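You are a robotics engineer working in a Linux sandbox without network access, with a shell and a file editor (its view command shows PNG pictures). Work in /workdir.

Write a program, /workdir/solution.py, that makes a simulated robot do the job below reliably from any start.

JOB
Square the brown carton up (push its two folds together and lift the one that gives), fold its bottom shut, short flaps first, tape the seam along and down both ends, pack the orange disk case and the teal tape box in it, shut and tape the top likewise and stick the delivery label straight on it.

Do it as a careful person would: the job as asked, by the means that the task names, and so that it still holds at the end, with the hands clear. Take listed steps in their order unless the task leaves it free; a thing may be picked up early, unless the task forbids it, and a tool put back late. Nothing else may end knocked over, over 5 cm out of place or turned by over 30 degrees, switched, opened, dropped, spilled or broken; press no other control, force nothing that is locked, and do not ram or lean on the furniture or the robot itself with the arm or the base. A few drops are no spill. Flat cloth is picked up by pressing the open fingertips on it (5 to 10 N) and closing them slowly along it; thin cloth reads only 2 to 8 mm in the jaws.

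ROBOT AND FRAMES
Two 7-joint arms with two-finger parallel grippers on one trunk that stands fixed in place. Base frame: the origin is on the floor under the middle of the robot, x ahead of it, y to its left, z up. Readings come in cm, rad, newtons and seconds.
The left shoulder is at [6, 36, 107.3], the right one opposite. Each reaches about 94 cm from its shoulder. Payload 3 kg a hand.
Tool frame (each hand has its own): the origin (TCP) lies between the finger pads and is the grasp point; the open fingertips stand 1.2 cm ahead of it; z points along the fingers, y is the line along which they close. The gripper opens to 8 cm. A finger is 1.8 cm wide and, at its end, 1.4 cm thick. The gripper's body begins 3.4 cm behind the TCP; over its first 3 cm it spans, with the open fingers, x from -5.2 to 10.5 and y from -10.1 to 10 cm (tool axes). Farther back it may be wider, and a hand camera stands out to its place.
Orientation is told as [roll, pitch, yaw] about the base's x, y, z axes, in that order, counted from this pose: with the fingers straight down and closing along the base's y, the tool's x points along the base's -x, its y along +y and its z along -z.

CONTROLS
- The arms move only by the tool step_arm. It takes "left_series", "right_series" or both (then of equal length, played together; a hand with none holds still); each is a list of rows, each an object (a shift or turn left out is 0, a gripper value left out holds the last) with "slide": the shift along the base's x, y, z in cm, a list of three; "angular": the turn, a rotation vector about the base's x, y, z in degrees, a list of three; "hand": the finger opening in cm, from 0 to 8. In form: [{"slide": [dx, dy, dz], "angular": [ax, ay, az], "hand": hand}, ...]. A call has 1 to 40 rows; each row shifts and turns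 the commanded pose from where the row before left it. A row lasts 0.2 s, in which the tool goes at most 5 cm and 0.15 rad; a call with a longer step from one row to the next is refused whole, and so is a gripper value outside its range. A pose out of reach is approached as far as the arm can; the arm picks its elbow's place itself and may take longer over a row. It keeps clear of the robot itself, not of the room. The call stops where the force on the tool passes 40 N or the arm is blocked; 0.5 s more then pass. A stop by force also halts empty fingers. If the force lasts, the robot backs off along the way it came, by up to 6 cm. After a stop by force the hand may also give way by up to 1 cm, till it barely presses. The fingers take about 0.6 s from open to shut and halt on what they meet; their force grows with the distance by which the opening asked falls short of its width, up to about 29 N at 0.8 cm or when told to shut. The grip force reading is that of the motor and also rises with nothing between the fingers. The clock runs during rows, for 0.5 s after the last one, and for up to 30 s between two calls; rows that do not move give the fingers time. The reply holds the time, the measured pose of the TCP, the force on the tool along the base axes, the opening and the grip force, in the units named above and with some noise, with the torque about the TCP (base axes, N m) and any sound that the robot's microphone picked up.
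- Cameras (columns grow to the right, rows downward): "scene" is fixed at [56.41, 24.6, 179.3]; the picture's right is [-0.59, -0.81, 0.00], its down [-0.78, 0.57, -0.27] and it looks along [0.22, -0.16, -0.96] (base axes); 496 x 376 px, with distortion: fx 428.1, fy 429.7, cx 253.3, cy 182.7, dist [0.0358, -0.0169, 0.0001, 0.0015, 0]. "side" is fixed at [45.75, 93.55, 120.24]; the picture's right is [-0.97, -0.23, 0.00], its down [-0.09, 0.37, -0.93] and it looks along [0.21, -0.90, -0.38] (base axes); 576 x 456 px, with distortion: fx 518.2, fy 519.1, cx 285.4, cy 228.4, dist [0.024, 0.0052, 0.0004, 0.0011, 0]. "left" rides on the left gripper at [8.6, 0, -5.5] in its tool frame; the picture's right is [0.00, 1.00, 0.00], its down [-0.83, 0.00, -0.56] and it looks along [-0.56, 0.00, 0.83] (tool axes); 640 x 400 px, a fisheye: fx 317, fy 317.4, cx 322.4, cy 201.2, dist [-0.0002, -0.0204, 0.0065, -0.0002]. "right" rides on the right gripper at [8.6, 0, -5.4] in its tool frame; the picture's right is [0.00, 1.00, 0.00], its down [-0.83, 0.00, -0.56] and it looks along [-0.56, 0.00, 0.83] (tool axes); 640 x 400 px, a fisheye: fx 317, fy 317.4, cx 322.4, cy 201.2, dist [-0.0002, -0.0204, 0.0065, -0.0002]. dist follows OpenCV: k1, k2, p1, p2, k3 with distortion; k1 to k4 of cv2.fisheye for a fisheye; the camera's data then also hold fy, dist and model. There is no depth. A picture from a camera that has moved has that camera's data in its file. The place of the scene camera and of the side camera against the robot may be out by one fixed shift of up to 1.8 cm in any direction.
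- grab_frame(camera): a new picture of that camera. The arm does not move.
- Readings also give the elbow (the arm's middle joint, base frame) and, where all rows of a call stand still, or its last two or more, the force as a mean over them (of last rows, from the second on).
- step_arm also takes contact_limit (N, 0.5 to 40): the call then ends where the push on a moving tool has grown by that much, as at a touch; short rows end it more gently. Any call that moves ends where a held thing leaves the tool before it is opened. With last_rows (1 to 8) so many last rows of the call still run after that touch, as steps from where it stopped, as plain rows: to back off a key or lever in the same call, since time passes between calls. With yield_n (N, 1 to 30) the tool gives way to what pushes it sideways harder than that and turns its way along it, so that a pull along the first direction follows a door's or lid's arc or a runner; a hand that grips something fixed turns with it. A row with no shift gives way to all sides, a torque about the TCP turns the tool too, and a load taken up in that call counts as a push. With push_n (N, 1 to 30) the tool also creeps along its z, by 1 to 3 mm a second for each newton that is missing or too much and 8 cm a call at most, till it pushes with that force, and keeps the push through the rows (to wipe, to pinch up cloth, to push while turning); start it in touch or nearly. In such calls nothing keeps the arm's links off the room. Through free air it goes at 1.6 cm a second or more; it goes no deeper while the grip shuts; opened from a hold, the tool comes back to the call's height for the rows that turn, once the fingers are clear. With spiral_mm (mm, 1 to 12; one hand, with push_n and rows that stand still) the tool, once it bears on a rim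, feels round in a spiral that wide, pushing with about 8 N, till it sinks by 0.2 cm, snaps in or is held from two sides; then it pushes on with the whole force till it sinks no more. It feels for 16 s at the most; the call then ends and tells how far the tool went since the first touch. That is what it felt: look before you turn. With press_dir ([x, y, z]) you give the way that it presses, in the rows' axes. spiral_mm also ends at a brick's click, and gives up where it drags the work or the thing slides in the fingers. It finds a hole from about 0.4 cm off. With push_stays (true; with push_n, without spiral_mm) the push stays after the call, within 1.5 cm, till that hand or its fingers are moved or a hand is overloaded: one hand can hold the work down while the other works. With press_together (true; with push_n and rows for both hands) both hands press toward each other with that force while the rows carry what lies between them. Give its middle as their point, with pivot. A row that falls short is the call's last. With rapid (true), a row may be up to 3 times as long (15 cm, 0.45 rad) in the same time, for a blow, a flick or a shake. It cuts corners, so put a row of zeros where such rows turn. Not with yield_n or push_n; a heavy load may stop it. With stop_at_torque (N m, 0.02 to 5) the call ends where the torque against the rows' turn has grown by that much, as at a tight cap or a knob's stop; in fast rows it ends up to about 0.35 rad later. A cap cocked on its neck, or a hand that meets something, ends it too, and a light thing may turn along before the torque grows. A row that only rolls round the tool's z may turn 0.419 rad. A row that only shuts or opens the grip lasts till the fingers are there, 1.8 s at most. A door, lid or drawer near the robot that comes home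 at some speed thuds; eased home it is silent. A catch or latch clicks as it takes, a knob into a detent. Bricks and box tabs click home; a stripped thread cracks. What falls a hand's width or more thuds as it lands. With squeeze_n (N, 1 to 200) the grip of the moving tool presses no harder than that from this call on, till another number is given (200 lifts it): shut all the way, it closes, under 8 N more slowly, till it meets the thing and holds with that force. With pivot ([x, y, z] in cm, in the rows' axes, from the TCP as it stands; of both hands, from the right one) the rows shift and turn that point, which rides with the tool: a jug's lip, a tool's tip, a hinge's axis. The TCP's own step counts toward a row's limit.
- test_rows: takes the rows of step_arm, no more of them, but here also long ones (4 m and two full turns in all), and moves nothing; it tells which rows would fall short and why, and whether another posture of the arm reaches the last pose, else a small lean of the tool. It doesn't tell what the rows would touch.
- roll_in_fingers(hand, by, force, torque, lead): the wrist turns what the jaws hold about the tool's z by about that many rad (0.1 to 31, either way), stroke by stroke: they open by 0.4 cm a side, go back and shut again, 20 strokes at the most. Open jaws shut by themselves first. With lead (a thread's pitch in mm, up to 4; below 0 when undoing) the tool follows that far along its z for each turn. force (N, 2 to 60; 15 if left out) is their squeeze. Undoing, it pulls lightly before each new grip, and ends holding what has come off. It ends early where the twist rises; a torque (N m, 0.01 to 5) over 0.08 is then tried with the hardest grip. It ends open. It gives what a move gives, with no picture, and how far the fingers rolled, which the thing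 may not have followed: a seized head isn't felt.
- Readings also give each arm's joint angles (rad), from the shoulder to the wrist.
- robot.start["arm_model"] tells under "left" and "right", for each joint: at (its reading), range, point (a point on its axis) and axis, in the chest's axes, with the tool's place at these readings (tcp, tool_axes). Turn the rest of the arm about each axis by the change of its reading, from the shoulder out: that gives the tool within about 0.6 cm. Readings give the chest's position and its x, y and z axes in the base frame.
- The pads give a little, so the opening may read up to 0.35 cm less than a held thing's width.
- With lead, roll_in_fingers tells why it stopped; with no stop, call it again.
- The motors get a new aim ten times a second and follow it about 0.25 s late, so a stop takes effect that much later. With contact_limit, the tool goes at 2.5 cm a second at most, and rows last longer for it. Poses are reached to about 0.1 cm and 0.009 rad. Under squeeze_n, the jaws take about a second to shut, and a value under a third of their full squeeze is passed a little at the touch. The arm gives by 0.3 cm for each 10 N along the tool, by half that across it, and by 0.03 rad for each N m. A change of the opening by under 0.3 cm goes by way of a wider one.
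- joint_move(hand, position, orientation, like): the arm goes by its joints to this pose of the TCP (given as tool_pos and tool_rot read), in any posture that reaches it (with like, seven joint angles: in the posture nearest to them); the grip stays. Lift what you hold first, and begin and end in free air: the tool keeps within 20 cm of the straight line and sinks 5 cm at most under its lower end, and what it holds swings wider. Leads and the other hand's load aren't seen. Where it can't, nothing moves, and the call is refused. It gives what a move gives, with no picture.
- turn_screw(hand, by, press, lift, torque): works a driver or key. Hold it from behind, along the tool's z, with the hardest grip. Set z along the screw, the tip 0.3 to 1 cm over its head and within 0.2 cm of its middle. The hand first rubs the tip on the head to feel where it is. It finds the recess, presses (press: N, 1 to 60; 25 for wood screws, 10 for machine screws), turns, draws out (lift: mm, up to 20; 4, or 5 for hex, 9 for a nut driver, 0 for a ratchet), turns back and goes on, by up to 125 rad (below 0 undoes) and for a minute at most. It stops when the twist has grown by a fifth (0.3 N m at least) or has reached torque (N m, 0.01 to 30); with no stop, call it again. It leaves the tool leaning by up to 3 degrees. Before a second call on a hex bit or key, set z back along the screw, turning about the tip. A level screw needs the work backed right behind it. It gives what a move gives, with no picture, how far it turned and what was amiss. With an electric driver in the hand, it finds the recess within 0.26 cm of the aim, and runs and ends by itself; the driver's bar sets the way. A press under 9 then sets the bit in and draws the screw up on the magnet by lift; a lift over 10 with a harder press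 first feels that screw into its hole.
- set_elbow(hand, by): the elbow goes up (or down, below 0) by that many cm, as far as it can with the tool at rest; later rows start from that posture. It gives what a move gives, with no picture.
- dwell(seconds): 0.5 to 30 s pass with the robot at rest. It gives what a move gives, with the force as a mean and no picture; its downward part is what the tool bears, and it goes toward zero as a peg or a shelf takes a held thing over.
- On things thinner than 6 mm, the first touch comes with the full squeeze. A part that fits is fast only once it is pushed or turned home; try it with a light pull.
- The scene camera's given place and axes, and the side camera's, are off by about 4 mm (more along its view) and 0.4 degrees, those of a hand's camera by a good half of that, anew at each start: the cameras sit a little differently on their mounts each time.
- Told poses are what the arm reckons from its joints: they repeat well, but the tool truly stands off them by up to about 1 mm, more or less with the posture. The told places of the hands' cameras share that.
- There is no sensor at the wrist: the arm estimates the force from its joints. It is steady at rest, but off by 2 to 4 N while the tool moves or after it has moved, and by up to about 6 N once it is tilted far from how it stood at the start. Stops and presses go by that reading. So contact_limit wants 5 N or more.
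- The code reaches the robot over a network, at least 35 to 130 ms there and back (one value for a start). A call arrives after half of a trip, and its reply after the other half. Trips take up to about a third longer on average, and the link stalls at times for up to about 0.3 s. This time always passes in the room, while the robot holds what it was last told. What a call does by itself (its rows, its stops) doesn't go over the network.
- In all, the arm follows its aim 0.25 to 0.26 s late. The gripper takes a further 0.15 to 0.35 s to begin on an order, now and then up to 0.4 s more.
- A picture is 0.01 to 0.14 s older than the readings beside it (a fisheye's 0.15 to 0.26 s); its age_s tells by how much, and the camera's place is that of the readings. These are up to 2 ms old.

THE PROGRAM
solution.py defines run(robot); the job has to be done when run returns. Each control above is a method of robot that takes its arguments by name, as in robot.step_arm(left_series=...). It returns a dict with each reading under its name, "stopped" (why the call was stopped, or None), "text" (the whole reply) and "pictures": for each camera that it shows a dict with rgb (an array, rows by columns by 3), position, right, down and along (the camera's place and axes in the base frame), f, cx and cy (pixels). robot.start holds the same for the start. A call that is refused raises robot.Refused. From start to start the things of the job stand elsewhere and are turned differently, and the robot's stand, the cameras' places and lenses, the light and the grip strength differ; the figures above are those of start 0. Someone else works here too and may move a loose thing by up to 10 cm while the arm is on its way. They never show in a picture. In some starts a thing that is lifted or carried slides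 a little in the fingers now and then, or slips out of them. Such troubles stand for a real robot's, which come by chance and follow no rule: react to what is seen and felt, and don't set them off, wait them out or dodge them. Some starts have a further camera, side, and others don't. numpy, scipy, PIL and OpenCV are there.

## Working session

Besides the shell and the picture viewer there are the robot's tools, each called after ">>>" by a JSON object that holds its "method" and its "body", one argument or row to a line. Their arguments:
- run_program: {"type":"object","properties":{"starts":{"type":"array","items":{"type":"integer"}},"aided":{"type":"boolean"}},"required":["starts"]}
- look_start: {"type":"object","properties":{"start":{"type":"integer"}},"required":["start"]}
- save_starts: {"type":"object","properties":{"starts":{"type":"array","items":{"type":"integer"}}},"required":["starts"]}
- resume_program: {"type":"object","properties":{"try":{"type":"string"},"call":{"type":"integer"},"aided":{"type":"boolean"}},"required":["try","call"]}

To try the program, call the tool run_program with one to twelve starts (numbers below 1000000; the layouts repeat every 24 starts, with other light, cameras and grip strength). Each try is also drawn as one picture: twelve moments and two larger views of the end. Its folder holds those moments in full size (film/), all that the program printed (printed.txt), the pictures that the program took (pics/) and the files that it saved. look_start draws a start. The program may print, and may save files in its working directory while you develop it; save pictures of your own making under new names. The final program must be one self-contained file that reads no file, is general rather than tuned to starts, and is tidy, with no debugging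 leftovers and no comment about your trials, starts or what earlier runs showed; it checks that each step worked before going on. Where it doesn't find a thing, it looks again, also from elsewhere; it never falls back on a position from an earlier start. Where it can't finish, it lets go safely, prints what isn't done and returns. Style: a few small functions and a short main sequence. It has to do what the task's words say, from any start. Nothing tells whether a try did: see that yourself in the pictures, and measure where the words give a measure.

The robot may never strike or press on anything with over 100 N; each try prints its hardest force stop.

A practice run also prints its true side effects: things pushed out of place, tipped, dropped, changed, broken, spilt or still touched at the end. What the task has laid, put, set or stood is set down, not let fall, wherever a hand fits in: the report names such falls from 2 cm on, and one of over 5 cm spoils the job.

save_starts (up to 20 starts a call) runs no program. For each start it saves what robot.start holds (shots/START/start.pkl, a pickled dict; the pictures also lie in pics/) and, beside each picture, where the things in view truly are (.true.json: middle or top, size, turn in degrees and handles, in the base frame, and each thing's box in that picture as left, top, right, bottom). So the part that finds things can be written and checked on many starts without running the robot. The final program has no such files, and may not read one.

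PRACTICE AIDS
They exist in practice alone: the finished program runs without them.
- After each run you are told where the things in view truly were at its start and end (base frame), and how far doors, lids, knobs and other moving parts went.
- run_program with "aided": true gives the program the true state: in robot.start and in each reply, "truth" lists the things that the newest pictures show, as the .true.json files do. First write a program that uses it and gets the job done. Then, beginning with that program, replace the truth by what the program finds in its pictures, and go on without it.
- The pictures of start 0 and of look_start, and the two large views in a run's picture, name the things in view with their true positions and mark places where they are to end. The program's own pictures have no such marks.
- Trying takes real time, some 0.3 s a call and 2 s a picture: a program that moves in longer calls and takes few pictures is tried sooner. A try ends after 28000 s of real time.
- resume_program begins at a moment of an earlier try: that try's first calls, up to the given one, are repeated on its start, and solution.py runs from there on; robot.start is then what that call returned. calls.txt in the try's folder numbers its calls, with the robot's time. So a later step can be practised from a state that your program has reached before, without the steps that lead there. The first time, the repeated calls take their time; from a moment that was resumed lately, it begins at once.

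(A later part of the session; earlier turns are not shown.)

```bash
cd /workdir && wc -l src/*.py && cat build.sh && cat src/b_see.py
```

```text
  178 src/a_base.py
  300 src/b_see.py
  311 src/c_steps.py
  215 src/d_main.py
  102 src/z_dev.py
 1106 total
cat src/a_base.py src/b_see.py src/c_steps.py src/d_main.py src/z_dev.py $1 > solution.py


# ---------------------------------------------------------------- what things look like

# How the logarithms of red, green and blue change across an edge, going into a thing.
PLAIN, BRIGHT, CARD, ORANGE = vec((0, 0, 0), (1, 1, 1), (-8, -4, 12), (8, -8, 0))
TEAL, RED, AMBER = vec((-4, 2, 2), (3, -6, 3), (3, 1, -4))


def face(corners, outline, ridge=None, spacing=1.5):
    """Probes along the edges of a face (corners anticlockwise), or along a thin line (two corners).

    An edge has the contrast `ridge` where the next face is in view too, and `outline` where it is not.
    """
    corners, solid = vec(*corners), len(corners) > 2
    normal = np.cross(corners[1] - corners[0], corners[2] - corners[1]) if solid else Z
    probes = []
    for a, b in zip(corners, np.roll(corners, -1, 0)):
        count = int(np.ceil(np.linalg.norm(b - a) / spacing))
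        probes += [(a + (b - a) * (k + 0.5) / count, b - a, normal, outline, outline if ridge is None else ridge,
                    [solid] * 3) for k in range(count)]
    return probes


def rectangle(x, y, z):
    """Corners of a level rectangle; x and y are each a range or a half width."""
    (x0, x1), (y0, y1) = (span if np.ndim(span) else (-span, span) for span in (x, y))
    return [(x0, y0, z), (x1, y0, z), (x1, y1, z), (x0, y1, z)]


def block(x, y, bottom, top, outline, lid=None, spacing=1.5):
    """Probes of a block. `lid` gives the two contrasts of its top face where they are not those of its walls."""
    low, high = rectangle(x, y, bottom), rectangle(x, y, top)
    walls = (face([low[k - 1], low[k], high[k], high[k - 1]], outline, PLAIN, spacing) for k in range(4))
    return sum(walls, face(high, *(lid or (outline, PLAIN)), spacing))


def flat_carton():
    probes = face([(-12.3, -18, 1.1), (12.3, -18, 1.1), (12.3, 3, 1.1), (12.1, 17.9, 0.55), (-12.1, 17.9, 0.55),
                   (-12.3, 3, 1.1)], CARD)
    for end in (1, -1):
        probes += face([(5 * end, 2.7, 1.05), (12 * end, 2.7, 1.05)], -3 * BRIGHT, spacing=1)
        probes += face([(4.8 * end, 2, 1.1), (4.8 * end, -17, 1.1)], -6 * BRIGHT, spacing=3)
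        probes += face([(4.4 * end, 4, 1), (4.4 * end, 17, 0.6)], -6 * BRIGHT, spacing=3)
    return probes


def carton_faces(top, short, long, skew):
    """The walls and upper flaps of a standing carton that is `top` high when shut, the flaps folded by these angles."""
    faces = [rectangle(10.6, 2.4, top)] if long == 90 else []
    for turn in (0, 90, 180, 270):
        away, half, hinge, angle = (10.8, 7.75, top - 0.6, short) if turn % 180 else (7.8, 10.6, top - 0.2, long)
        profile = [(away, 0), *[(away, hinge)] * (angle != 0), (away - 7.6 * sin(angle), hinge + 7.6 * cos(angle))]
        faces += [vec((-half, *a), (half, *a), (half, *b), (-half, *b)) @ rot(Z, turn)
                  for a, b in zip(profile, profile[1:])]
    return vec(*faces) @ vec(X, Y + X * sin(skew), Z)


@dataclass(eq=False)
class Thing:
    """A thing is seen where its probes score at least `least`. One with `faces` may hide parts of itself."""
    name: str
    height: float
    least: float
    probes: list
    faces: np.ndarray = None


def carton(top, short, long, skew=0, lying=False):
    faces = carton_faces(top, short, long, skew)
    if lying:
        faces = (faces - 12.4 * Z) @ vec(Y, Z, X) + 7.85 * Z
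    return Thing("carton", top, 0.38, sum((face(corners, PLAIN) for corners in faces), []), faces)


def moved(thing, height, axes=np.eye(3)):
    """The thing turned about its origin, then raised."""
    probes = [(axes @ point + height * Z, axes @ along, axes @ normal, *rest)
              for point, along, normal, *rest in thing.probes]
    return Thing(thing.name, thing.height + height, thing.least, probes)


def tape_gun():
    """The gun about the axis of its handle: the handle, the roll and its hub. A plate hides half their underside."""
    probes = block((-10.6, 2.3), 1.1, -1.5, 1.5, RED) + face(rectangle((-10.6, 2.3), 1.1, -1.5)[::-1], RED, PLAIN)
    for up in (1, -1):
        for radius, *contrasts in ((3.8, RED), (5, AMBER, PLAIN)):
            rim = [(8.3 + radius * cos(a), 2.6 + radius * sin(a) * up, 2.55 * up) for a in range(0, 360, 20)]
            probes += [probe for probe in face(rim, *contrasts, spacing=2) if up > 0 or probe[0][1] > 4]
    return Thing("tape gun", 0, 0.35, probes)


def finger_pads():
    """The dark pads of the open fingers in the tool frame: their edges at the tip and against the bright metal."""
    outline = (3.97, -1.47), (4.98, -0.5), (4.98, 0.95), (3.97, 0.95)
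    pads = (face([(0.83, side * y, z) for y, z in outline[::side]], -BRIGHT, spacing=0.25) for side in NAMES)
    return [probe for pad in pads for probe in pad if abs(probe[0][1]) > 4]


CARD_THICKNESS = 0.35
FLAT = Thing("carton", 1.1, 0.17, flat_carton())
TUBE, STOOD = carton(17.4, 0, 0, lying=True), carton(17.4, 0, 0)
BOTTOM_HALF, BOTTOM_AJAR, BOTTOM_SHUT = (carton(17.4, 97, long, 2.6) for long in (0, 49, 90))
OPEN, SPREAD = carton(10, 0, 0, -2.6), carton(10, -23, -49, -2.6)
TOP_HALF, TOP_AJAR, TOP_SHUT = (carton(10, 97, long, -2.6) for long in (-49, 46, 90))
CASE = Thing("orange disk case", 3.4, 0.36, block(2.75, 5.25, 0, 3.4, ORANGE, (PLAIN, BRIGHT))
             + face(rectangle(2.35, 2.6, 3.4), (-3, 0, 3), spacing=1))
TAPE_BOX = Thing("teal tape box", 2.4, 0.35, block(2.8, 4, 0, 2.4, TEAL, (TEAL, BRIGHT))
                 + face(rectangle(2.4, 2, 2.4), (4, 0, 0), spacing=1))
LABEL = Thing("delivery label", 7.5, 0.25,
              block((-3.3, 8.3), 6, 0, 7.4, (-3, -3, 3), spacing=3) + face(rectangle(5.7, 3.8, 7.5), BRIGHT, spacing=1))
GUN, GUN_ROLL_UP, GUN_ON_BACK, GUN_ROLL_DOWN = GUN_POSES = [
    moved(tape_gun(), height, rot(Y, -slope) @ rot(X, roll))
    for roll, slope, height in ((0, 0, 2.9), (90, 7.5, 2.5), (180, 0, 2.9), (270, 19, 4.5))]
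STUCK_LABEL = Thing("label on the carton", 10, 0.25, face(rectangle(5.7, 3.8, 10), BRIGHT, spacing=1))
FINGER_PADS = Thing("finger pads", 0, 0.4, finger_pads())


# ---------------------------------------------------------------- seeing

def lattice(*axes):
    return np.stack(np.meshgrid(*axes, indexing="ij"), -1)


def dot(a, b):
    return np.einsum("...k,...k->...", a, b)


class Picture:
    """A hand camera's picture. The open fingers in it tell how the camera sits on its mount."""

    def __init__(self, arms, side):
        self.data = arms.call("grab_frame", camera=NAMES[side])["pictures"][NAMES[side]]
        self.position = vec(*self.data["position"])
        self.axes = vec(self.data["right"], self.data["down"], self.data["along"])
        self.logs = cv2.GaussianBlur(np.log(self.data["rgb"].astype("f") + 20), (0, 0), 0.7)
        tcp, axes, _ = arms.measured(side)
        seen = tcp
        for step, reach in ((0.15, 0.2), (0.04, 0.1), (0.015, 0.06)):
            origins = seen + step * lattice(*[range(-6, 7)] * 3).reshape(-1, 3)
            scores = agreement([self], FINGER_PADS, origins, axes, reach)
            seen = origins[np.argmax(scores)]
        if scores.max() > FINGER_PADS.least:
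            self.position += tcp - seen

    def colours(self, rays):
        """The logarithms of the colours seen along rays that are told in the camera's axes."""
        x, y, z = np.moveaxis(rays, -1, 0)
        radius = np.hypot(x, y) + 1e-6
        angle = np.arctan2(radius, z)
        scale = angle * np.polyval(np.float32([*self.data["dist"][::-1], 1]), angle * angle) / radius
        column, line = self.data["cx"] + self.data["f"] * x * scale, self.data["cy"] + self.data["fy"] * y * scale
        return cv2.remap(self.logs, column.astype("f"), line.astype("f"), cv2.INTER_LINEAR, None, cv2.BORDER_REPLICATE)


def hidden(points, faces, eye):
    """Which of the points lie behind one of the faces."""
    spans = np.broadcast_arrays(faces[:, 1] - faces[:, 0], faces[:, 3] - faces[:, 0], (eye - points)[:, None])
    u, v, depth = np.moveaxis(dot(np.linalg.inv(np.stack(spans, -1)), (eye - faces[:, 0])[:, None]), -1, 0)
    return ((abs(u - 0.5) < 0.5) & (abs(v - 0.5) < 0.5) & (depth < 0.992)).any(1)


def agreement(pictures, thing, origins, axes, reach):
    """How well (up to 1) the pictures show the thing's edges, to within `reach`, for each origin."""
    total = count = 0
    for picture in pictures:
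        probes = np.float32(thing.probes)[::2 if reach >= 1 else 1]
        if thing.faces is not None:
            probes = probes[~hidden(probes[:, 0], thing.faces, (picture.position - origins.mean(0)) @ axes)]
        point, along, normal, outline, ridge, solid = np.moveaxis(probes, 1, 0)
        turn = (picture.axes @ axes).T.astype("f")
        rays = ((origins - picture.position) @ picture.axes.T).astype("f")[:, None] + point @ turn
        across = np.cross(along @ turn, rays)
        across *= reach / np.sqrt(dot(across, across))[..., None]
        step = picture.colours(rays + across * solid) - picture.colours(rays - across)
        if thing.faces is not None:
            value, count = 6 * np.sqrt(dot(step, step)), count + len(probes)
        else:
            on_outline = dot(rays, np.cross(normal, along) @ turn) < 0
            contrast = np.where(on_outline[..., None], outline, ridge) * (dot(rays, normal @ turn) < 0)[..., None]
            value, count = dot(step, contrast), count + contrast.any(2).sum(1)
        total += (value / (1 + abs(value))).sum(1)
    return total / count


def best_places(pictures, thing, middle, spans, steps, reach):
    """The best few (score, place) on a grid of x, y and yaw."""
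    xs, ys, yaws = (value + step * np.arange(-round(span / step), round(span / step) + 1)
                    for value, span, step in zip(vars(middle).values(), spans, steps))
    origins = lattice(xs, ys, TABLE).reshape(-1, 3)
    scores = vec(*[agreement(pictures, thing, origins, rot(Z, yaw), reach) for yaw in yaws])
    scores = scores.reshape(len(yaws), len(xs), len(ys))
    peaks = sorted(np.argwhere(scores == maximum_filter(scores, 3)), key=lambda peak: -scores[tuple(peak)])
    return [(scores[k, i, j], Place(xs[i], ys[j], yaws[k])) for k, i, j in peaks[:5]]


def match(pictures, thing, guess, spans):
    """The (score, thing, place) that fits the pictures best within `spans` of x, y and yaw from the guess."""
    unit, found = vec(1, 1, 60 / max(np.hypot(*probe[0][:2]) for probe in thing.probes)), []
    for _, place in best_places(pictures, thing, guess, spans, 1.2 * unit, 1):
        for step, count, reach in ((0.4, 4, 0.5), (0.17, 2, 0.3), (0.06, 2, 0.25)):
            score, place = best_places(pictures, thing, place, count * step * unit, step * unit, reach)[0]
        found.append((score, thing, place))
    return best(found)


def best(matches):
    return max(matches, key=lambda result: result[0])


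def table_edge(picture):
    """The x at which the dark floor gives way to the bright table."""
    xs = np.arange(44, 64, 0.2)
    points = lattice(xs, np.arange(40), TABLE)[:, :, 0]
    red = np.median(picture.colours((points - picture.position) @ picture.axes.T)[..., 0], 1)
    return xs[2 + np.argmax(red[4:] - red[:-4])]


def take_pictures(arms, spot, *views):
    """Look at a spot with one hand or both; a view is (side, twist, height)."""
    ways = {}
    for side, twist, height in views:
        pose = Place(spot.x, spot.y, twist).pose(vec(3 - 0.6 * height, 0, height), hand(0, 0, 8), 8)
        ways[side] = [arms.shifted(side, Z * np.clip(pose[0][2] - arms.aim[side][0][2], 0, 8)), pose]
    with suppress(Failed):
        arms.follow(ways)
    arms.settle(*ways)
    return [Picture(arms, side) for side in ways]


def look(arms, thing, spot):
    if thing.name == "carton":
        return take_pictures(arms, spot, (LEFT, -54, 34), (RIGHT, 54, 34))
    make_room(arms, LEFT if thing in GUN_POSES else RIGHT, spot)
    if thing in GUN_POSES:
        spot = Place(*spot.point(vec(4, 1, 0))[:2])
        return take_pictures(arms, spot, (RIGHT, 50, 24)) + take_pictures(arms, spot, (RIGHT, 0, 20))
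    return take_pictures(arms, spot, (LEFT, -20, 28) if thing is LABEL else (LEFT, 0, 22))


def last_look(arms, side, thing, place):
    """Make sure from close by that nobody has moved the thing since it was found."""
    arms.settle(side)
    score, _, seen = match([Picture(arms, side)], thing, place, (12, 12, 0))
    if score < thing.least / 2 or not seen.near(place, 1.5, 10):
        raise Failed(f"the {thing.name} has moved")


def tape_runs_down(arms, box, top, side):
    """Whether tape shows down the near end (to the left hand) or the far end (to the right hand)."""
    def pose(height):
        if side == LEFT:
            return box.pose(vec(-15, 0, top + height), hand(), 8)
        return box.pose(vec(12, -4, top + height), hand(150, 0, 20), 8)

    make_room(arms, -side, box)
    arms.move(side, pose(14), pose(5))
    arms.settle(side)
    picture = Picture(arms, side)
    arms.move(side, pose(14))
    wall = lattice(-10.85 * side, np.arange(-6, 6.1, 0.5), top - np.arange(1, 3.3, 0.2))[0]
    colours = picture.colours((wall @ rot(Z, box.yaw).T + box.point(0 * Z) - picture.position) @ picture.axes.T)
    hue = colours[..., 0] - colours[..., 2]
    return min(abs(np.median(hue[9:16], 0) - np.median(hue[[0, 1, 2, -3, -2, -1]], 0))) > 0.1


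def lies_inside(arms, item, box, floor):
    """Whether the item is seen in the open carton, on its bottom or on what is `floor` high there."""
    make_room(arms, RIGHT, box)
    pictures = take_pictures(arms, Place(box.x + 7, box.y), (LEFT, 0, 24))
    return any(match(pictures, moved(item, height), box, (8, 5, 90))[0] > item.least
               for height in (floor, CARD_THICKNESS))


def overview(arms, aside=0):
    """Pictures of the whole table from both hands."""
    arms.follow({side: [Place(46, 27 * side - 4 + aside).pose(Z * 38, hand(0, 0, 8), 8)] for side in NAMES})
    arms.settle(*NAMES)
    return [Picture(arms, side) for side in NAMES]


def search(pictures, thing):
    turn = 180 if thing in GUN_POSES else 60 if thing in (FLAT, LABEL) else 90
    return match(pictures, thing, Place(75, -2), (25, 64, turn))


def find(arms, *guesses):
    """Tell which of the (thing, place) guesses is true, and just where. If none is, search the table anew."""
    for aside in (0, -12, 12, 0, 0):
        pictures = look(arms, *guesses[0])
        matches = [match(pictures, *guess, (12, 12, 180 if guess[0] in GUN_POSES else 45)) for guess in guesses]
        score, thing, place = matches[0] if matches[0][0] > best(matches)[0] - 0.04 else best(matches)
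        if score < thing.least:
            pictures = overview(arms, aside)
            score, thing, place = best(search(pictures, other) for other, _ in guesses)
        elif place.near(guesses[0][1], 6, 360):
            return thing, place
        if score > 0.6 * thing.least:
            guesses = [(other, place) for other, _ in guesses]
    raise Failed(f"the {thing.name} is not to be seen")
```

```bash
cd /workdir && cat src/d_main.py && cat ex/i1.py && cat vis/case3.py
```

```text
# ---------------------------------------------------------------- checking and trying again

TRIES = 3


@dataclass
class Scene:
    work: Place  # where the carton is folded, taped and packed
    flat_spot: Place  # where it is squared up
    item_spots: list  # where the items wait
    gun_home: Place
    state: Thing  # the carton as it was last seen
    box: Place
    places: dict  # where the other things were last seen


def attempt(arms, action, *arguments):
    """Tell whether the action went through; if it did not, back off."""
    try:
        action(arms, *arguments)
        return True
    except Failed as failure:
        print(f"{action.__name__}: {failure}")
        back_off(arms)
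        return False


def locate(arms, scene, thing):
    _, scene.places[thing] = find(arms, (thing, scene.places[thing]))
    return scene.places[thing]


def reached(arms, scene, state, goal=None):
    """Look at the carton; tell whether it is now in that state, and at the goal if there is one."""
    scene.state, scene.box = find(arms, (state, goal or scene.box), (scene.state, scene.box))
    return scene.state is state and (goal is None or scene.box.near(goal, 2, 5))


def change(arms, scene, state, goal, action, *arguments):
    """Act on the carton until it is seen in that state, and at the goal if there is one."""
    for _ in range(TRIES):
        attempt(arms, action, scene.box, *arguments)
        if reached(arms, scene, state, goal):
            return
        if scene.state is state:
            return bring_to(arms, scene, goal)
    raise Failed(f"{action.__name__} did not work")


def bring_to(arms, scene, goal):
    """Move the carton, as it is, to the goal."""
    for _ in range(TRIES + 1):
        if scene.box.near(goal, 2, 5):
            return
        if scene.state is BOTTOM_HALF:
            attempt(arms, turn_box, scene.box, goal)
        else:
            half, roll, height = (10.85, 90, 11.2) if scene.state is TUBE else (7.85, 180, 6)
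            attempt(arms, carry, scene.box, goal, half, (roll, roll), (height, height))
        reached(arms, scene, scene.state, goal)
    raise Failed("the carton would not go to its place")


def lay_out(arms, scene, thing, goal):
    """Slide an item or the flat carton to the goal, and tell just where it lies."""
    for _ in range(TRIES + 3):
        place = locate(arms, scene, thing)
        place.yaw = goal.yaw + 30 + wrap(place.yaw - goal.yaw - 30, 180)
        if place.near(goal, 1.5, 4 if thing is FLAT else 10):
            return place
        if scene.state is SPREAD and place.y < scene.box.y + 26:
            scene.places[thing] = Place(place.x, scene.box.y + 29, place.yaw)
            attempt(arms, slide, thing, place, scene.places[thing], -90)
        elif attempt(arms, slide, thing, place, goal):
            scene.places[thing] = goal
    raise Failed(f"the {thing.name} would not go to its place")


def put_aside(arms, scene, *items):
    """Slide the items to the waiting spots in an order in which their ways do not cross."""
    places = {item: locate(arms, scene, item) for item in items}
    order = sorted(items, key=lambda item: places[item].x / 2 - places[item].y)
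    for item, spot in zip(order, scene.item_spots[-len(items):]):
        lay_out(arms, scene, item, spot)


def lay_gun_flat(arms, scene):
    """Tell where the gun lies. If it has fallen on its edge or on its back, turn it over first."""
    for _ in range(TRIES + 2):
        lying, gun = find(arms, *[(pose, scene.places[GUN]) for pose in GUN_POSES])
        scene.places[GUN] = gun if lying is GUN else Place(scene.work.x + 5, scene.work.y - 35)
        if lying is GUN:
            return gun
        attempt(arms, roll_gun, lying, gun, scene.places[GUN])
    raise Failed("the tape gun would not lie flat")


def put_gun_away(arms, scene):
    """Leave the gun where it was found, also if it has slipped out of the fingers."""
    for _ in range(TRIES + 1):
        if arms.holds(RIGHT):
            attempt(arms, put_back, RIGHT)
        scene.places[GUN] = scene.gun_home
        if lay_gun_flat(arms, scene).near(scene.gun_home, 3, 15):
            return
        attempt(arms, take_gun, scene.places[GUN], scene.gun_home)
    raise Failed("the tape gun is not back in its place")


# ---------------------------------------------------------------- the job

def survey(arms):
    """Find the things, and choose spots that are within reach and clear of the gun and the label feeder."""
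    pictures = overview(arms)
    edge = table_edge(pictures[0])
    places = {thing: search(pictures, thing)[2] for thing in (FLAT, GUN, LABEL, CASE, TAPE_BOX)}
    _, places[GUN] = find(arms, (GUN, places[GUN]))
    x = max(edge + 10, min(places[LABEL].x - 19, 65))
    work = Place(x, max(places[GUN].y + 30.5, 1.4 * (x - 70)), 3 * min(65 - x, 0))
    flat_spot = Place(x, max(places[GUN].y + 35.5, work.y - 7.3))
    item_spots = [Place(edge + 8, flat_spot.y + aside, 90) for aside in (48.5, 38)]
    return Scene(work, flat_spot, item_spots, places[GUN], FLAT, places[FLAT], places)


def square(arms, scene):
    put_aside(arms, scene, CASE, TAPE_BOX)
    spot = scene.flat_spot
    for _ in range(TRIES):
        attempt(arms, square_up, lay_out(arms, scene, FLAT, spot))
        scene.state, scene.box = find(arms, (TUBE, Place(spot.x, spot.y + 7.3)), (FLAT, spot))
        if scene.state is TUBE:
            return
    raise Failed("the carton fell flat again")


def fold_bottom(arms, scene):
    work = scene.work
    landing = Place(work.x + 3.3, work.y)
    change(arms, scene, STOOD, Place(work.x, work.y, -90), carry, landing, 10.85, (90, 180), (11.2, 12.4))
    change(arms, scene, BOTTOM_HALF, None, fold_short_flaps, 16.85, False)
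    bring_to(arms, scene, work)
    change(arms, scene, BOTTOM_AJAR, None, fold_long_flaps, 17.2, False)


def tape(arms, scene):
    shut = BOTTOM_SHUT if scene.state is BOTTOM_AJAR else TOP_SHUT
    for _ in range(TRIES):
        bring_to(arms, scene, scene.work)
        taped = attempt(arms, tape_seam, scene.box, shut.height, lay_gun_flat(arms, scene), scene.gun_home)
        put_gun_away(arms, scene)
        if reached(arms, scene, shut) and taped:
            if all(tape_runs_down(arms, scene.box, shut.height, side) for side in NAMES):
                return
    raise Failed("the seam is not taped from end to end")


def pack_item(arms, scene, floor, item, *others):
    for _ in range(TRIES + 1):
        put_aside(arms, scene, item, *others)
        attempt(arms, put_in, item, scene.places[item], scene.box, floor)
        reached(arms, scene, SPREAD)
        if lies_inside(arms, item, scene.box, floor):
            return
    raise Failed(f"the {item.name} is not in the carton")


def pack(arms, scene):
    change(arms, scene, OPEN, scene.work, carry, scene.work, 7.85, (0, 180), (11.6, 5.95))
    change(arms, scene, SPREAD, None, spread_flaps)
    pack_item(arms, scene, CARD_THICKNESS, CASE, TAPE_BOX)
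    pack_item(arms, scene, CARD_THICKNESS + CASE.height, TAPE_BOX)


def fold_top(arms, scene):
    change(arms, scene, TOP_HALF, None, fold_short_flaps, 9.45, True)
    change(arms, scene, TOP_AJAR, None, fold_long_flaps, 9.8, True)


def label(arms, scene):
    for _ in range(TRIES):
        wrist = locate(arms, scene, LABEL).point(-18 * X)
        side, clearance = (LEFT, 12) if wrist[1] > 0 else (RIGHT, 19)
        if scene.box.y > wrist[1] - clearance:
            reached(arms, scene, TOP_SHUT)
            bring_to(arms, scene, Place(scene.work.x, min(wrist[1] - clearance, scene.box.y - 2) - 1.5))
            locate(arms, scene, LABEL)
        make_room(arms, -side, scene.box)
        if attempt(arms, peel_label, side, scene.places[LABEL]):
            attempt(arms, stick_label, side, scene.box)
        reached(arms, scene, TOP_SHUT)
        score, _, place = match(look(arms, TOP_SHUT, scene.box), STUCK_LABEL, scene.box, (6, 6, 45))
        if score > STUCK_LABEL.least:
            if abs(place.yaw - scene.box.yaw) > 8:
                raise Failed("the label sits askew")
            return
    raise Failed("the label is not on the carton")


STEPS = {"square the carton up": square, "fold the bottom shut": fold_bottom, "tape the bottom": tape,
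         "pack the case and the tape box": pack, "fold the top shut": fold_top, "tape the top": tape,
         "stick the label on": label}


def run(robot):
    arms, to_do = Arms(robot), list(STEPS)
    try:
        scene = survey(arms)
        for words, step in STEPS.items():
            step(arms, scene)
            to_do.remove(words)
    except (Failed, robot.Refused) as failure:
        print(f"Stopped: {failure}. Not done: {', '.join(to_do)}.")
        back_off(arms)
_put_in=put_in
def put_in(arms, item, place, box, floor):
    if not DROPS[item]: return _put_in(arms,item,place,box,floor)
    y=DROPS[item].pop(0)
    axes, grasp = hand(-90, 22), item.height - 0.6
    make_room(arms, RIGHT, Place(box.x, box.y - 3))
    take(arms, LEFT, item, place, place, Z * grasp, axes, 5.5, 25)
    a=place.pose(Z*21,axes); b=box.pose(vec(0,1,21),axes); P=list(blend(LEFT,a,b,int(np.linalg.norm(a[0]-b[0])/4)+1))
    k=int(np.argmin([abs(p[0][1]-box.y-y) for p in P]))
    with suppress(Failed): arms.move(LEFT,a,*[(p[0],p[1],6.5 if i>=k-2 else None) for i,p in enumerate(P[:k+2])],step=4.5,turn=8.5)
    print(' drop',item.name,y,np.round(P[k][0]-box.point(0*Z),1)); arms.settle(LEFT); arms.homes.clear(); raise Failed('dropped')
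_find=find
def find(arms,*g):
    t,p=_find(arms,*g)
    if t is not SPREAD or not p.near(g[0][1],1,3): print('  found',f'#{CALLS[0]}',KEY[id(t)],fmt(p),flush=True)
    return t,p
_li=lies_inside
def lies_inside(*a):
    r=_li(*a); print('  inside',r); return r
TRIES=6
def run(robot):
    arms=Arms(robot); box=Place(65,-7); spots=[Place(60,34,90),Place(60,23.6,90)]
    scene=Scene(box,box,spots,None,SPREAD,box,{CASE:spots[0],TAPE_BOX:spots[1]})
    try:
        reached(arms,scene,SPREAD)
        pack_item(arms, scene, CARD_THICKNESS, CASE, TAPE_BOX)
        pack_item(arms, scene, CARD_THICKNESS + CASE.height, TAPE_BOX)
    except Failed as e: print('FAILED',e)
import sys; sys.path+=['/workdir/vis']
from t1 import *
from multiprocessing import Pool
B=Thing('b',3.4,.4,block(2.75, 5.25, 0, 3.4, ORANGE, (ORANGE, BRIGHT)))
def one(f):
    pics,ex=load(f); recal(pics); g=Place(**ex['guess']); s=f"{f[5:-4]:28s} n{len(pics)}"
    for M in (CASE,B):
        if '_IN' in f: sc,_,p=match(pics,moved(M,.35),g,(8,5,90))
        elif len(pics)==2: sc,_,p=search(pics,M)
        else: sc,_,p=match(pics,M,g,(12,12,45))
        s+=f' | {sc:.2f} {p.x:5.1f} {p.y:5.1f} {p.yaw:4.0f}'
    return s
G=lambda p:sorted(glob.glob('runs/'+p))
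J=G('060*/look*_IN.pkl')+[G(f'060*/look{n:02d}_*')[0] for n in (9,21,31,41,42,43,48,49,53,54,55,57)]+G('051_start51/look0[69]_*')+G('051_start51/look10_*')+G('051_start58/look*_IN.pkl')[:1]
if __name__=='__main__':
    for l in Pool(2).imap(one,J): print(l)
```

```bash
cd /workdir && cat src/a_base.py && cat src/z_dev.py
```

```text
"""Make up, tape, pack and label a carton with two arms.

Lengths are in cm and angles in degrees. A side is +1 (left) or -1 (right).
"""
from contextlib import suppress
from dataclasses import dataclass

import cv2
import numpy as np
from scipy.ndimage import maximum_filter
from scipy.spatial.transform import Rotation

LEFT, RIGHT = 1, -1
NAMES = {LEFT: "left", RIGHT: "right"}
X, Y, Z = np.eye(3)
TABLE = 75.0
DOWN = np.diag([-1.0, 1.0, -1.0])

# Points of the shut fingertips in the tool frame: the middle and the two edges.
TIP, TIP_CAMERA_SIDE, TIP_FAR_SIDE = np.array([[0, 0, 1.2], [0.9, 0, 1.2], [-0.9, 0, 1.2]])


class Failed(Exception):
    """A step did not do what it should."""


# ---------------------------------------------------------------- geometry

def vec(*values):
    return np.array(values, float)


def sin(angle):
    return np.sin(np.radians(angle))


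def cos(angle):
    return np.cos(np.radians(angle))


def rot(axis, angle):
    return Rotation.from_rotvec(axis * np.radians(angle)).as_matrix()


def wrap(angle, period):
    return (angle + period / 2) % period - period / 2


def hand(twist=0, left=0, ahead=0):
    """Fingers down, twisted about the vertical, then swung to point to the left and ahead."""
    return rot(Y, -ahead) @ rot(X, left) @ rot(Z, twist) @ DOWN


@dataclass
class Place:
    """A spot on the table with a turn about the vertical."""
    x: float
    y: float
    yaw: float = 0.0

    def point(self, offset):
        return vec(self.x, self.y, TABLE) + rot(Z, self.yaw) @ offset

    def pose(self, offset, axes, opening=None, tip=np.zeros(3)):
        """The waypoint that puts the tool's point `tip` at `offset`, all told in this place's frame."""
        return self.point(offset - axes @ tip), rot(Z, self.yaw) @ axes, opening

    def near(self, other, shift, turn):
        return np.hypot(self.x - other.x, self.y - other.y) < shift and abs(self.yaw - other.yaw) < turn

    def toward(self, other, share):
        return Place(*((1 - share) * a + share * b for a, b in zip(vars(self).values(), vars(other).values())))


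def swing_twist(side, axes):
    """An orientation as three angles (rad) that can be blended without winding the wrist past its stop."""
    normal = np.cross(-Z, axes[:, 2])
    swing = normal * np.arctan2(np.linalg.norm(normal), -axes[2, 2]) / max(np.linalg.norm(normal), 1e-12)
    rest = Rotation.from_rotvec(-swing).as_matrix() @ axes @ DOWN
    middle = np.radians(-40 * side)
    return vec(*swing[:2], wrap(np.arctan2(rest[1, 0], rest[0, 0]) - middle, 2 * np.pi) + middle)


def blend(side, start, end, count):
    """`count` even steps from one waypoint to the next."""
    a, b = swing_twist(side, start[1]), swing_twist(side, end[1])
    for share in np.arange(1, count + 1) / count:
        angles = a + (b - a) * share
        turn = Rotation.from_rotvec(angles * [1, 1, 0]) * Rotation.from_rotvec(angles * Z)
        yield start[0] + (end[0] - start[0]) * share, turn.as_matrix() @ DOWN, end[2]


def row(start, end):
    turn = Rotation.from_matrix(end[1] @ start[1].T).as_rotvec(degrees=True)
    grip = {} if end[2] is None else {"hand": float(end[2])}
    return {"slide": (end[0] - start[0]).tolist(), "angular": turn.tolist(), **grip}


# ---------------------------------------------------------------- motion

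class Arms:
    """Moves the hands through waypoints: (position, axes, opening or None)."""

    def __init__(self, robot):
        self.robot, self.readings, self.heard = robot, robot.start, ""
        self.aim = {side: self.measured(side) for side in NAMES}
        self.homes = {}  # for each hand that holds something, the pose in which it can let go

    def read(self, side, name):
        return np.array(self.readings[f"{NAMES[side]}_{name}"], float)

    def measured(self, side):
        axes = Rotation.from_euler("xyz", self.read(side, "tool_rot")).as_matrix() @ DOWN
        return self.read(side, "tool_pos"), axes, None

    def call(self, name, **arguments):
        reply = getattr(self.robot, name)(**arguments)
        self.readings = {**self.readings, **reply}
        self.heard += f" {reply.get('heard') or ''}"
        return reply

    def shifted(self, side, shift, opening=None):
        return self.aim[side][0] + shift, self.aim[side][1], opening

    def follow(self, ways, step=4.0, turn=7.0, **options):
        """Play {side: waypoints} in rows of at most `step` and `turn`; tell whether a touch ended it."""
        paths = {side: [self.aim[side]] for side in ways}
        for ends in zip(*ways.values()):
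            count = 1
            for side, end in zip(ways, ends):
                probe = [paths[side][-1], *blend(side, paths[side][-1], end, 6)]
                for piece in map(row, probe, probe[1:]):
                    size = max(np.linalg.norm(piece["slide"]) / step, np.linalg.norm(piece["angular"]) / turn)
                    count = max(count, int(np.ceil(6 * size - 1e-3)))
            for side, end in zip(ways, ends):
                paths[side] += blend(side, paths[side][-1], end, count)
        for first in range(0, len(paths[side]) - 1, 40):
            parts = {side: path[first:first + 41] for side, path in paths.items()}
            series = {f"{NAMES[side]}_series": list(map(row, part, part[1:])) for side, part in parts.items()}
            stopped = self.call("step_arm", **series, **options)["stopped"]
            astray = any(np.linalg.norm(self.measured(side)[0] - part[-1][0]) > 2 for side, part in parts.items())
            self.aim.update({side: part[-1] for side, part in parts.items()})
            if stopped or astray:
                self.aim = {side: self.measured(side) for side in NAMES}
            if stopped and "contact_limit" in options:
                return True
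            if stopped or astray:
                raise Failed(stopped or "a hand fell short of its pose")
        return False

    def move(self, side, *waypoints, **options):
        return self.follow({side: waypoints}, **options)

    def both(self, pose, *steps, **options):
        """Move both hands through pose(side, *step)."""
        return self.follow({side: [pose(side, *step) for step in steps] for side in NAMES}, **options)

    def settle(self, *sides):
        """Let hands that touch nothing come to rest, and reckon on from where they are."""
        self.call("dwell", seconds=0.5)
        self.aim.update({side: self.measured(side) for side in sides})

    def grip(self, side, force):
        """Shut the fingers, and tell the width of what they hold."""
        self.move(side, self.shifted(side, 0, 0), squeeze_n=force)
        return self.read(side, "opening")

    def release(self, side, opening):
        self.homes.pop(side, None)
        self.move(side, self.shifted(side, 0, opening))

    def holds(self, side):
        return side in self.homes and self.read(side, "opening") > 0.15


def make_room(arms, side, place):
    """Take one hand aside so that the other can work at the place."""
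    arms.move(side, Place(52, side * max(30, side * place.y + 32)).pose(Z * 34, hand()))


# ================================================================ DEV
import pickle, sys, traceback
KEY={id(v):k for k,v in list(globals().items()) if isinstance(v,Thing)}
L_,W_,TH=21.0,15.0,0.35
def tdict(t):
    t=t or []
    if isinstance(t,dict): t=t.get('things',t)
    return {x['name']:x for x in t}
def fit_truth(T,th0):
    th=None
    for k,sg in (('left',0),('right',0),('back',1)):
        t=T.get(f'brown carton {k} wall')
        if t: th=180-t['now'] if sg else t['now']
    known=th is not None
    if th is None: th=th0
    d=vec(cos(th),0,sin(th)); m=vec(sin(th),0,-cos(th))
    P={'front':(vec(0,0,0),-Z,L_),'right':(vec(L_/2,0,0)+d*W_/2,m,W_),'back':(d*W_,Z,L_),'left':(vec(-L_/2,0,0)+d*W_/2,-m,W_)}; a=[];bb=[];fl={}
    if 'brown carton' in T: a.append(vec(0,0,-TH/2)); bb.append(T['brown carton']['centre'])
    for k,(c,m,wd) in P.items():
        t=T.get(f'brown carton {k} wall')
        if t: a.append(c+m*TH/2); bb.append(t['centre'])
        for e,sg in (('bottom',-1),('top',1)):
            t=T.get(f'brown carton {k} {e} flap')
            if t:
                hp=c+m*TH/2+Y*sg*(4.8 if wd==L_ else 4.4); fl[k,e]=t['now']
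                a+= [hp,hp+3.8*(Y*sg*cos(t['now'])-m*sin(t['now']))]; bb+=[t['pivot'],t['centre']]
    a=np.array(a);bb=np.array(bb,float); assert len(a)>=4
    R=Rotation.align_vectors(bb-bb.mean(0),a-a.mean(0))[0].as_matrix()
    return bb.mean(0)-R@a.mean(0)+R@(P['back'][0]/2),R,th if known else np.nan,fl
PICS=[]; COUNT=[0]
def from_truth(T,thing,guess):
    t=T.get('red tape gun' if thing in GUN_POSES else thing.name)
    if thing.name=='carton':
        mid,C,th,fl=fit_truth(T,2 if thing is FLAT else 90); yaw=np.degrees(np.arctan2(C[1,0],C[0,0]))
        if thing in (FLAT,TUBE): yaw=np.degrees(np.arctan2(C[1,1],C[0,1]))
        yaw=guess.yaw+wrap(yaw-guess.yaw,180)
        note=f"z {mid[2]-75:.2f} th {th:.1f} "+' '.join(f"{k[0].replace('back','K')[0]}{k[1][0]}={v:.0f}" for k,v in sorted(fl.items(),key=lambda q:q[0][::-1]) if abs(v)>1.5)
        return Place(mid[0],mid[1],yaw),note
    x,y,z=t['centre']; note=f"z {z-75:.1f}"
    if thing is GUN: return Place(*Place(x,y,t['yaw']).point(vec(-4.6,-1.3,0))[:2],t['yaw']),note
    if thing is LABEL: return Place(x,y,t['yaw']+90),note
    return Place(x,y,guess.yaw+wrap(t['yaw']-guess.yaw,180)),note
def fmt(p): return f'{p.x:.1f} {p.y:.1f} {p.yaw:.0f}'
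_init=Picture.__init__
def init(s,arms,side):
    _init(s,arms,side); s.T=tdict(arms.readings.get('truth')); s.cam=NAMES[side]; s.arms=arms; s.tool=arms.measured(side); PICS[:]=[s]
Picture.__init__=init
_match=match; LAST=[None,None]
def match(pics,thing,guess,spans):
    score,_,place=_match(pics,thing,guess,spans); T={}; arms=pics[0].arms; true=None; note=''
    new=LAST[0] is not pics
    if new:
        for p in pics: T.update(p.T)
        if T and thing.name=='carton' and spans[0]<20: T.update(tdict(arms.call('grab_frame',camera='scene').get('truth')))
        LAST[:]=pics,T; COUNT[0]+=1
    T=LAST[1]; key=KEY.get(id(thing),'IN')
    if T:
        try: true,note=from_truth(T,LABEL if thing is STUCK_LABEL else thing,place)
        except Exception: note='no truth'
    if thing is STUCK_LABEL and true: true.yaw=wrap(true.yaw,180)
    err=f"e {place.x-true.x:.1f} {place.y-true.y:.1f} {place.yaw-true.yaw:.0f}" if true else ''
    if new:
        print(f"{COUNT[0]} #{CALLS[0]} {key} {fmt(place)} s{score:.2f} {err} {note}",file=LOOKS,flush=True)
        pickle.dump(([{**p.data,'position':p.position,'told':p.data['position'],'cam':p.cam,'tool':p.tool,'rgb':cv2.imencode('.png',p.data['rgb'])[1]} for p in pics],
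            dict(T=T,guess=vars(guess),true=true and vars(true),found=vars(place),score=score,note=note,key=key)),open(f"look{COUNT[0]:02d}_{key}.pkl",'wb'))
    else: print(f"      {key} {fmt(place)} s{score:.2f} {err if spans[0]>20 else ''}",file=LOOKS,flush=True)
    return score,thing,place
LOOKS=open('looks.txt','w')
CALLS=[0]; LOG=open('moves.txt','w')
_call=Arms.call
def call(s,name,**k):
    r=_call(s,name,**k); CALLS[0]+=1
    if name!='grab_frame':
        f=sys._getframe(1)
        while f.f_code.co_name in('follow','move','both','grip','release','roll','settle'): f=f.f_back
        L=s.readings
        print(f"#{CALLS[0]} {f.f_code.co_name}:{f.f_lineno} t{L['time_s']}",*[f"| {h[0]} p{L[h+'_tool_pos']} F{L[h+'_contact_force']} o{L[h+'_opening']} g{L[h+'_grip_force']:.0f}".replace(', ',' ') for h in ('left','right')],r.get('heard') or '',(r['stopped'] or '')[:110],file=LOG,flush=True)
        open('texts.txt','a').write(f"#{CALLS[0]} {r['text']}\n")
        if 'out of reach' in r['text']: print('   REACH',f.f_code.co_name,f.f_lineno,[l[:170] for l in r['text'].split(chr(10)) if 'out of reach' in l])
    return r
Arms.call=call
_back=back_off
def back_off(arms):
    e=sys.exc_info()
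    if e[2]: print('   at',f'#{CALLS[0]}',[f'{f.name}:{f.lineno}' for f in traceback.extract_tb(e[2])][1:-1])
    _back(arms)
def state(arms,tag,thing=None,cams=('scene','side')):
    T={}
    for c in cams:
        try: T.update(tdict(arms.call('grab_frame',camera=c).get('truth')))
        except arms.robot.Refused: pass
    try: p,note=from_truth(T,thing or TOP_SHUT,Place(0,0))
    except Exception: p,note=Place(0,0),'no truth'
    print(tag,f'#{CALLS[0]}',f'{p.x:.2f} {p.y:.2f} {p.yaw:.1f}',note,'FL',arms.read(LEFT,'contact_force'),'FR',arms.read(RIGHT,'contact_force'),flush=True)
    return p
_trd=tape_runs_down; ENDS=[0]
def tape_runs_down(arms,box,top,side):
    r=_trd(arms,box,top,side); p=PICS[-1]; ENDS[0]+=1; print('   tail',side,r,file=LOOKS,flush=True)
    pickle.dump(([{**p.data,'position':p.position,'told':p.data['position'],'cam':p.cam,'tool':p.tool,'rgb':cv2.imencode('.png',p.data['rgb'])[1]}],dict(found=vars(box),top=top)),open(f"ends{ENDS[0]}.pkl",'wb'))
    return r
```

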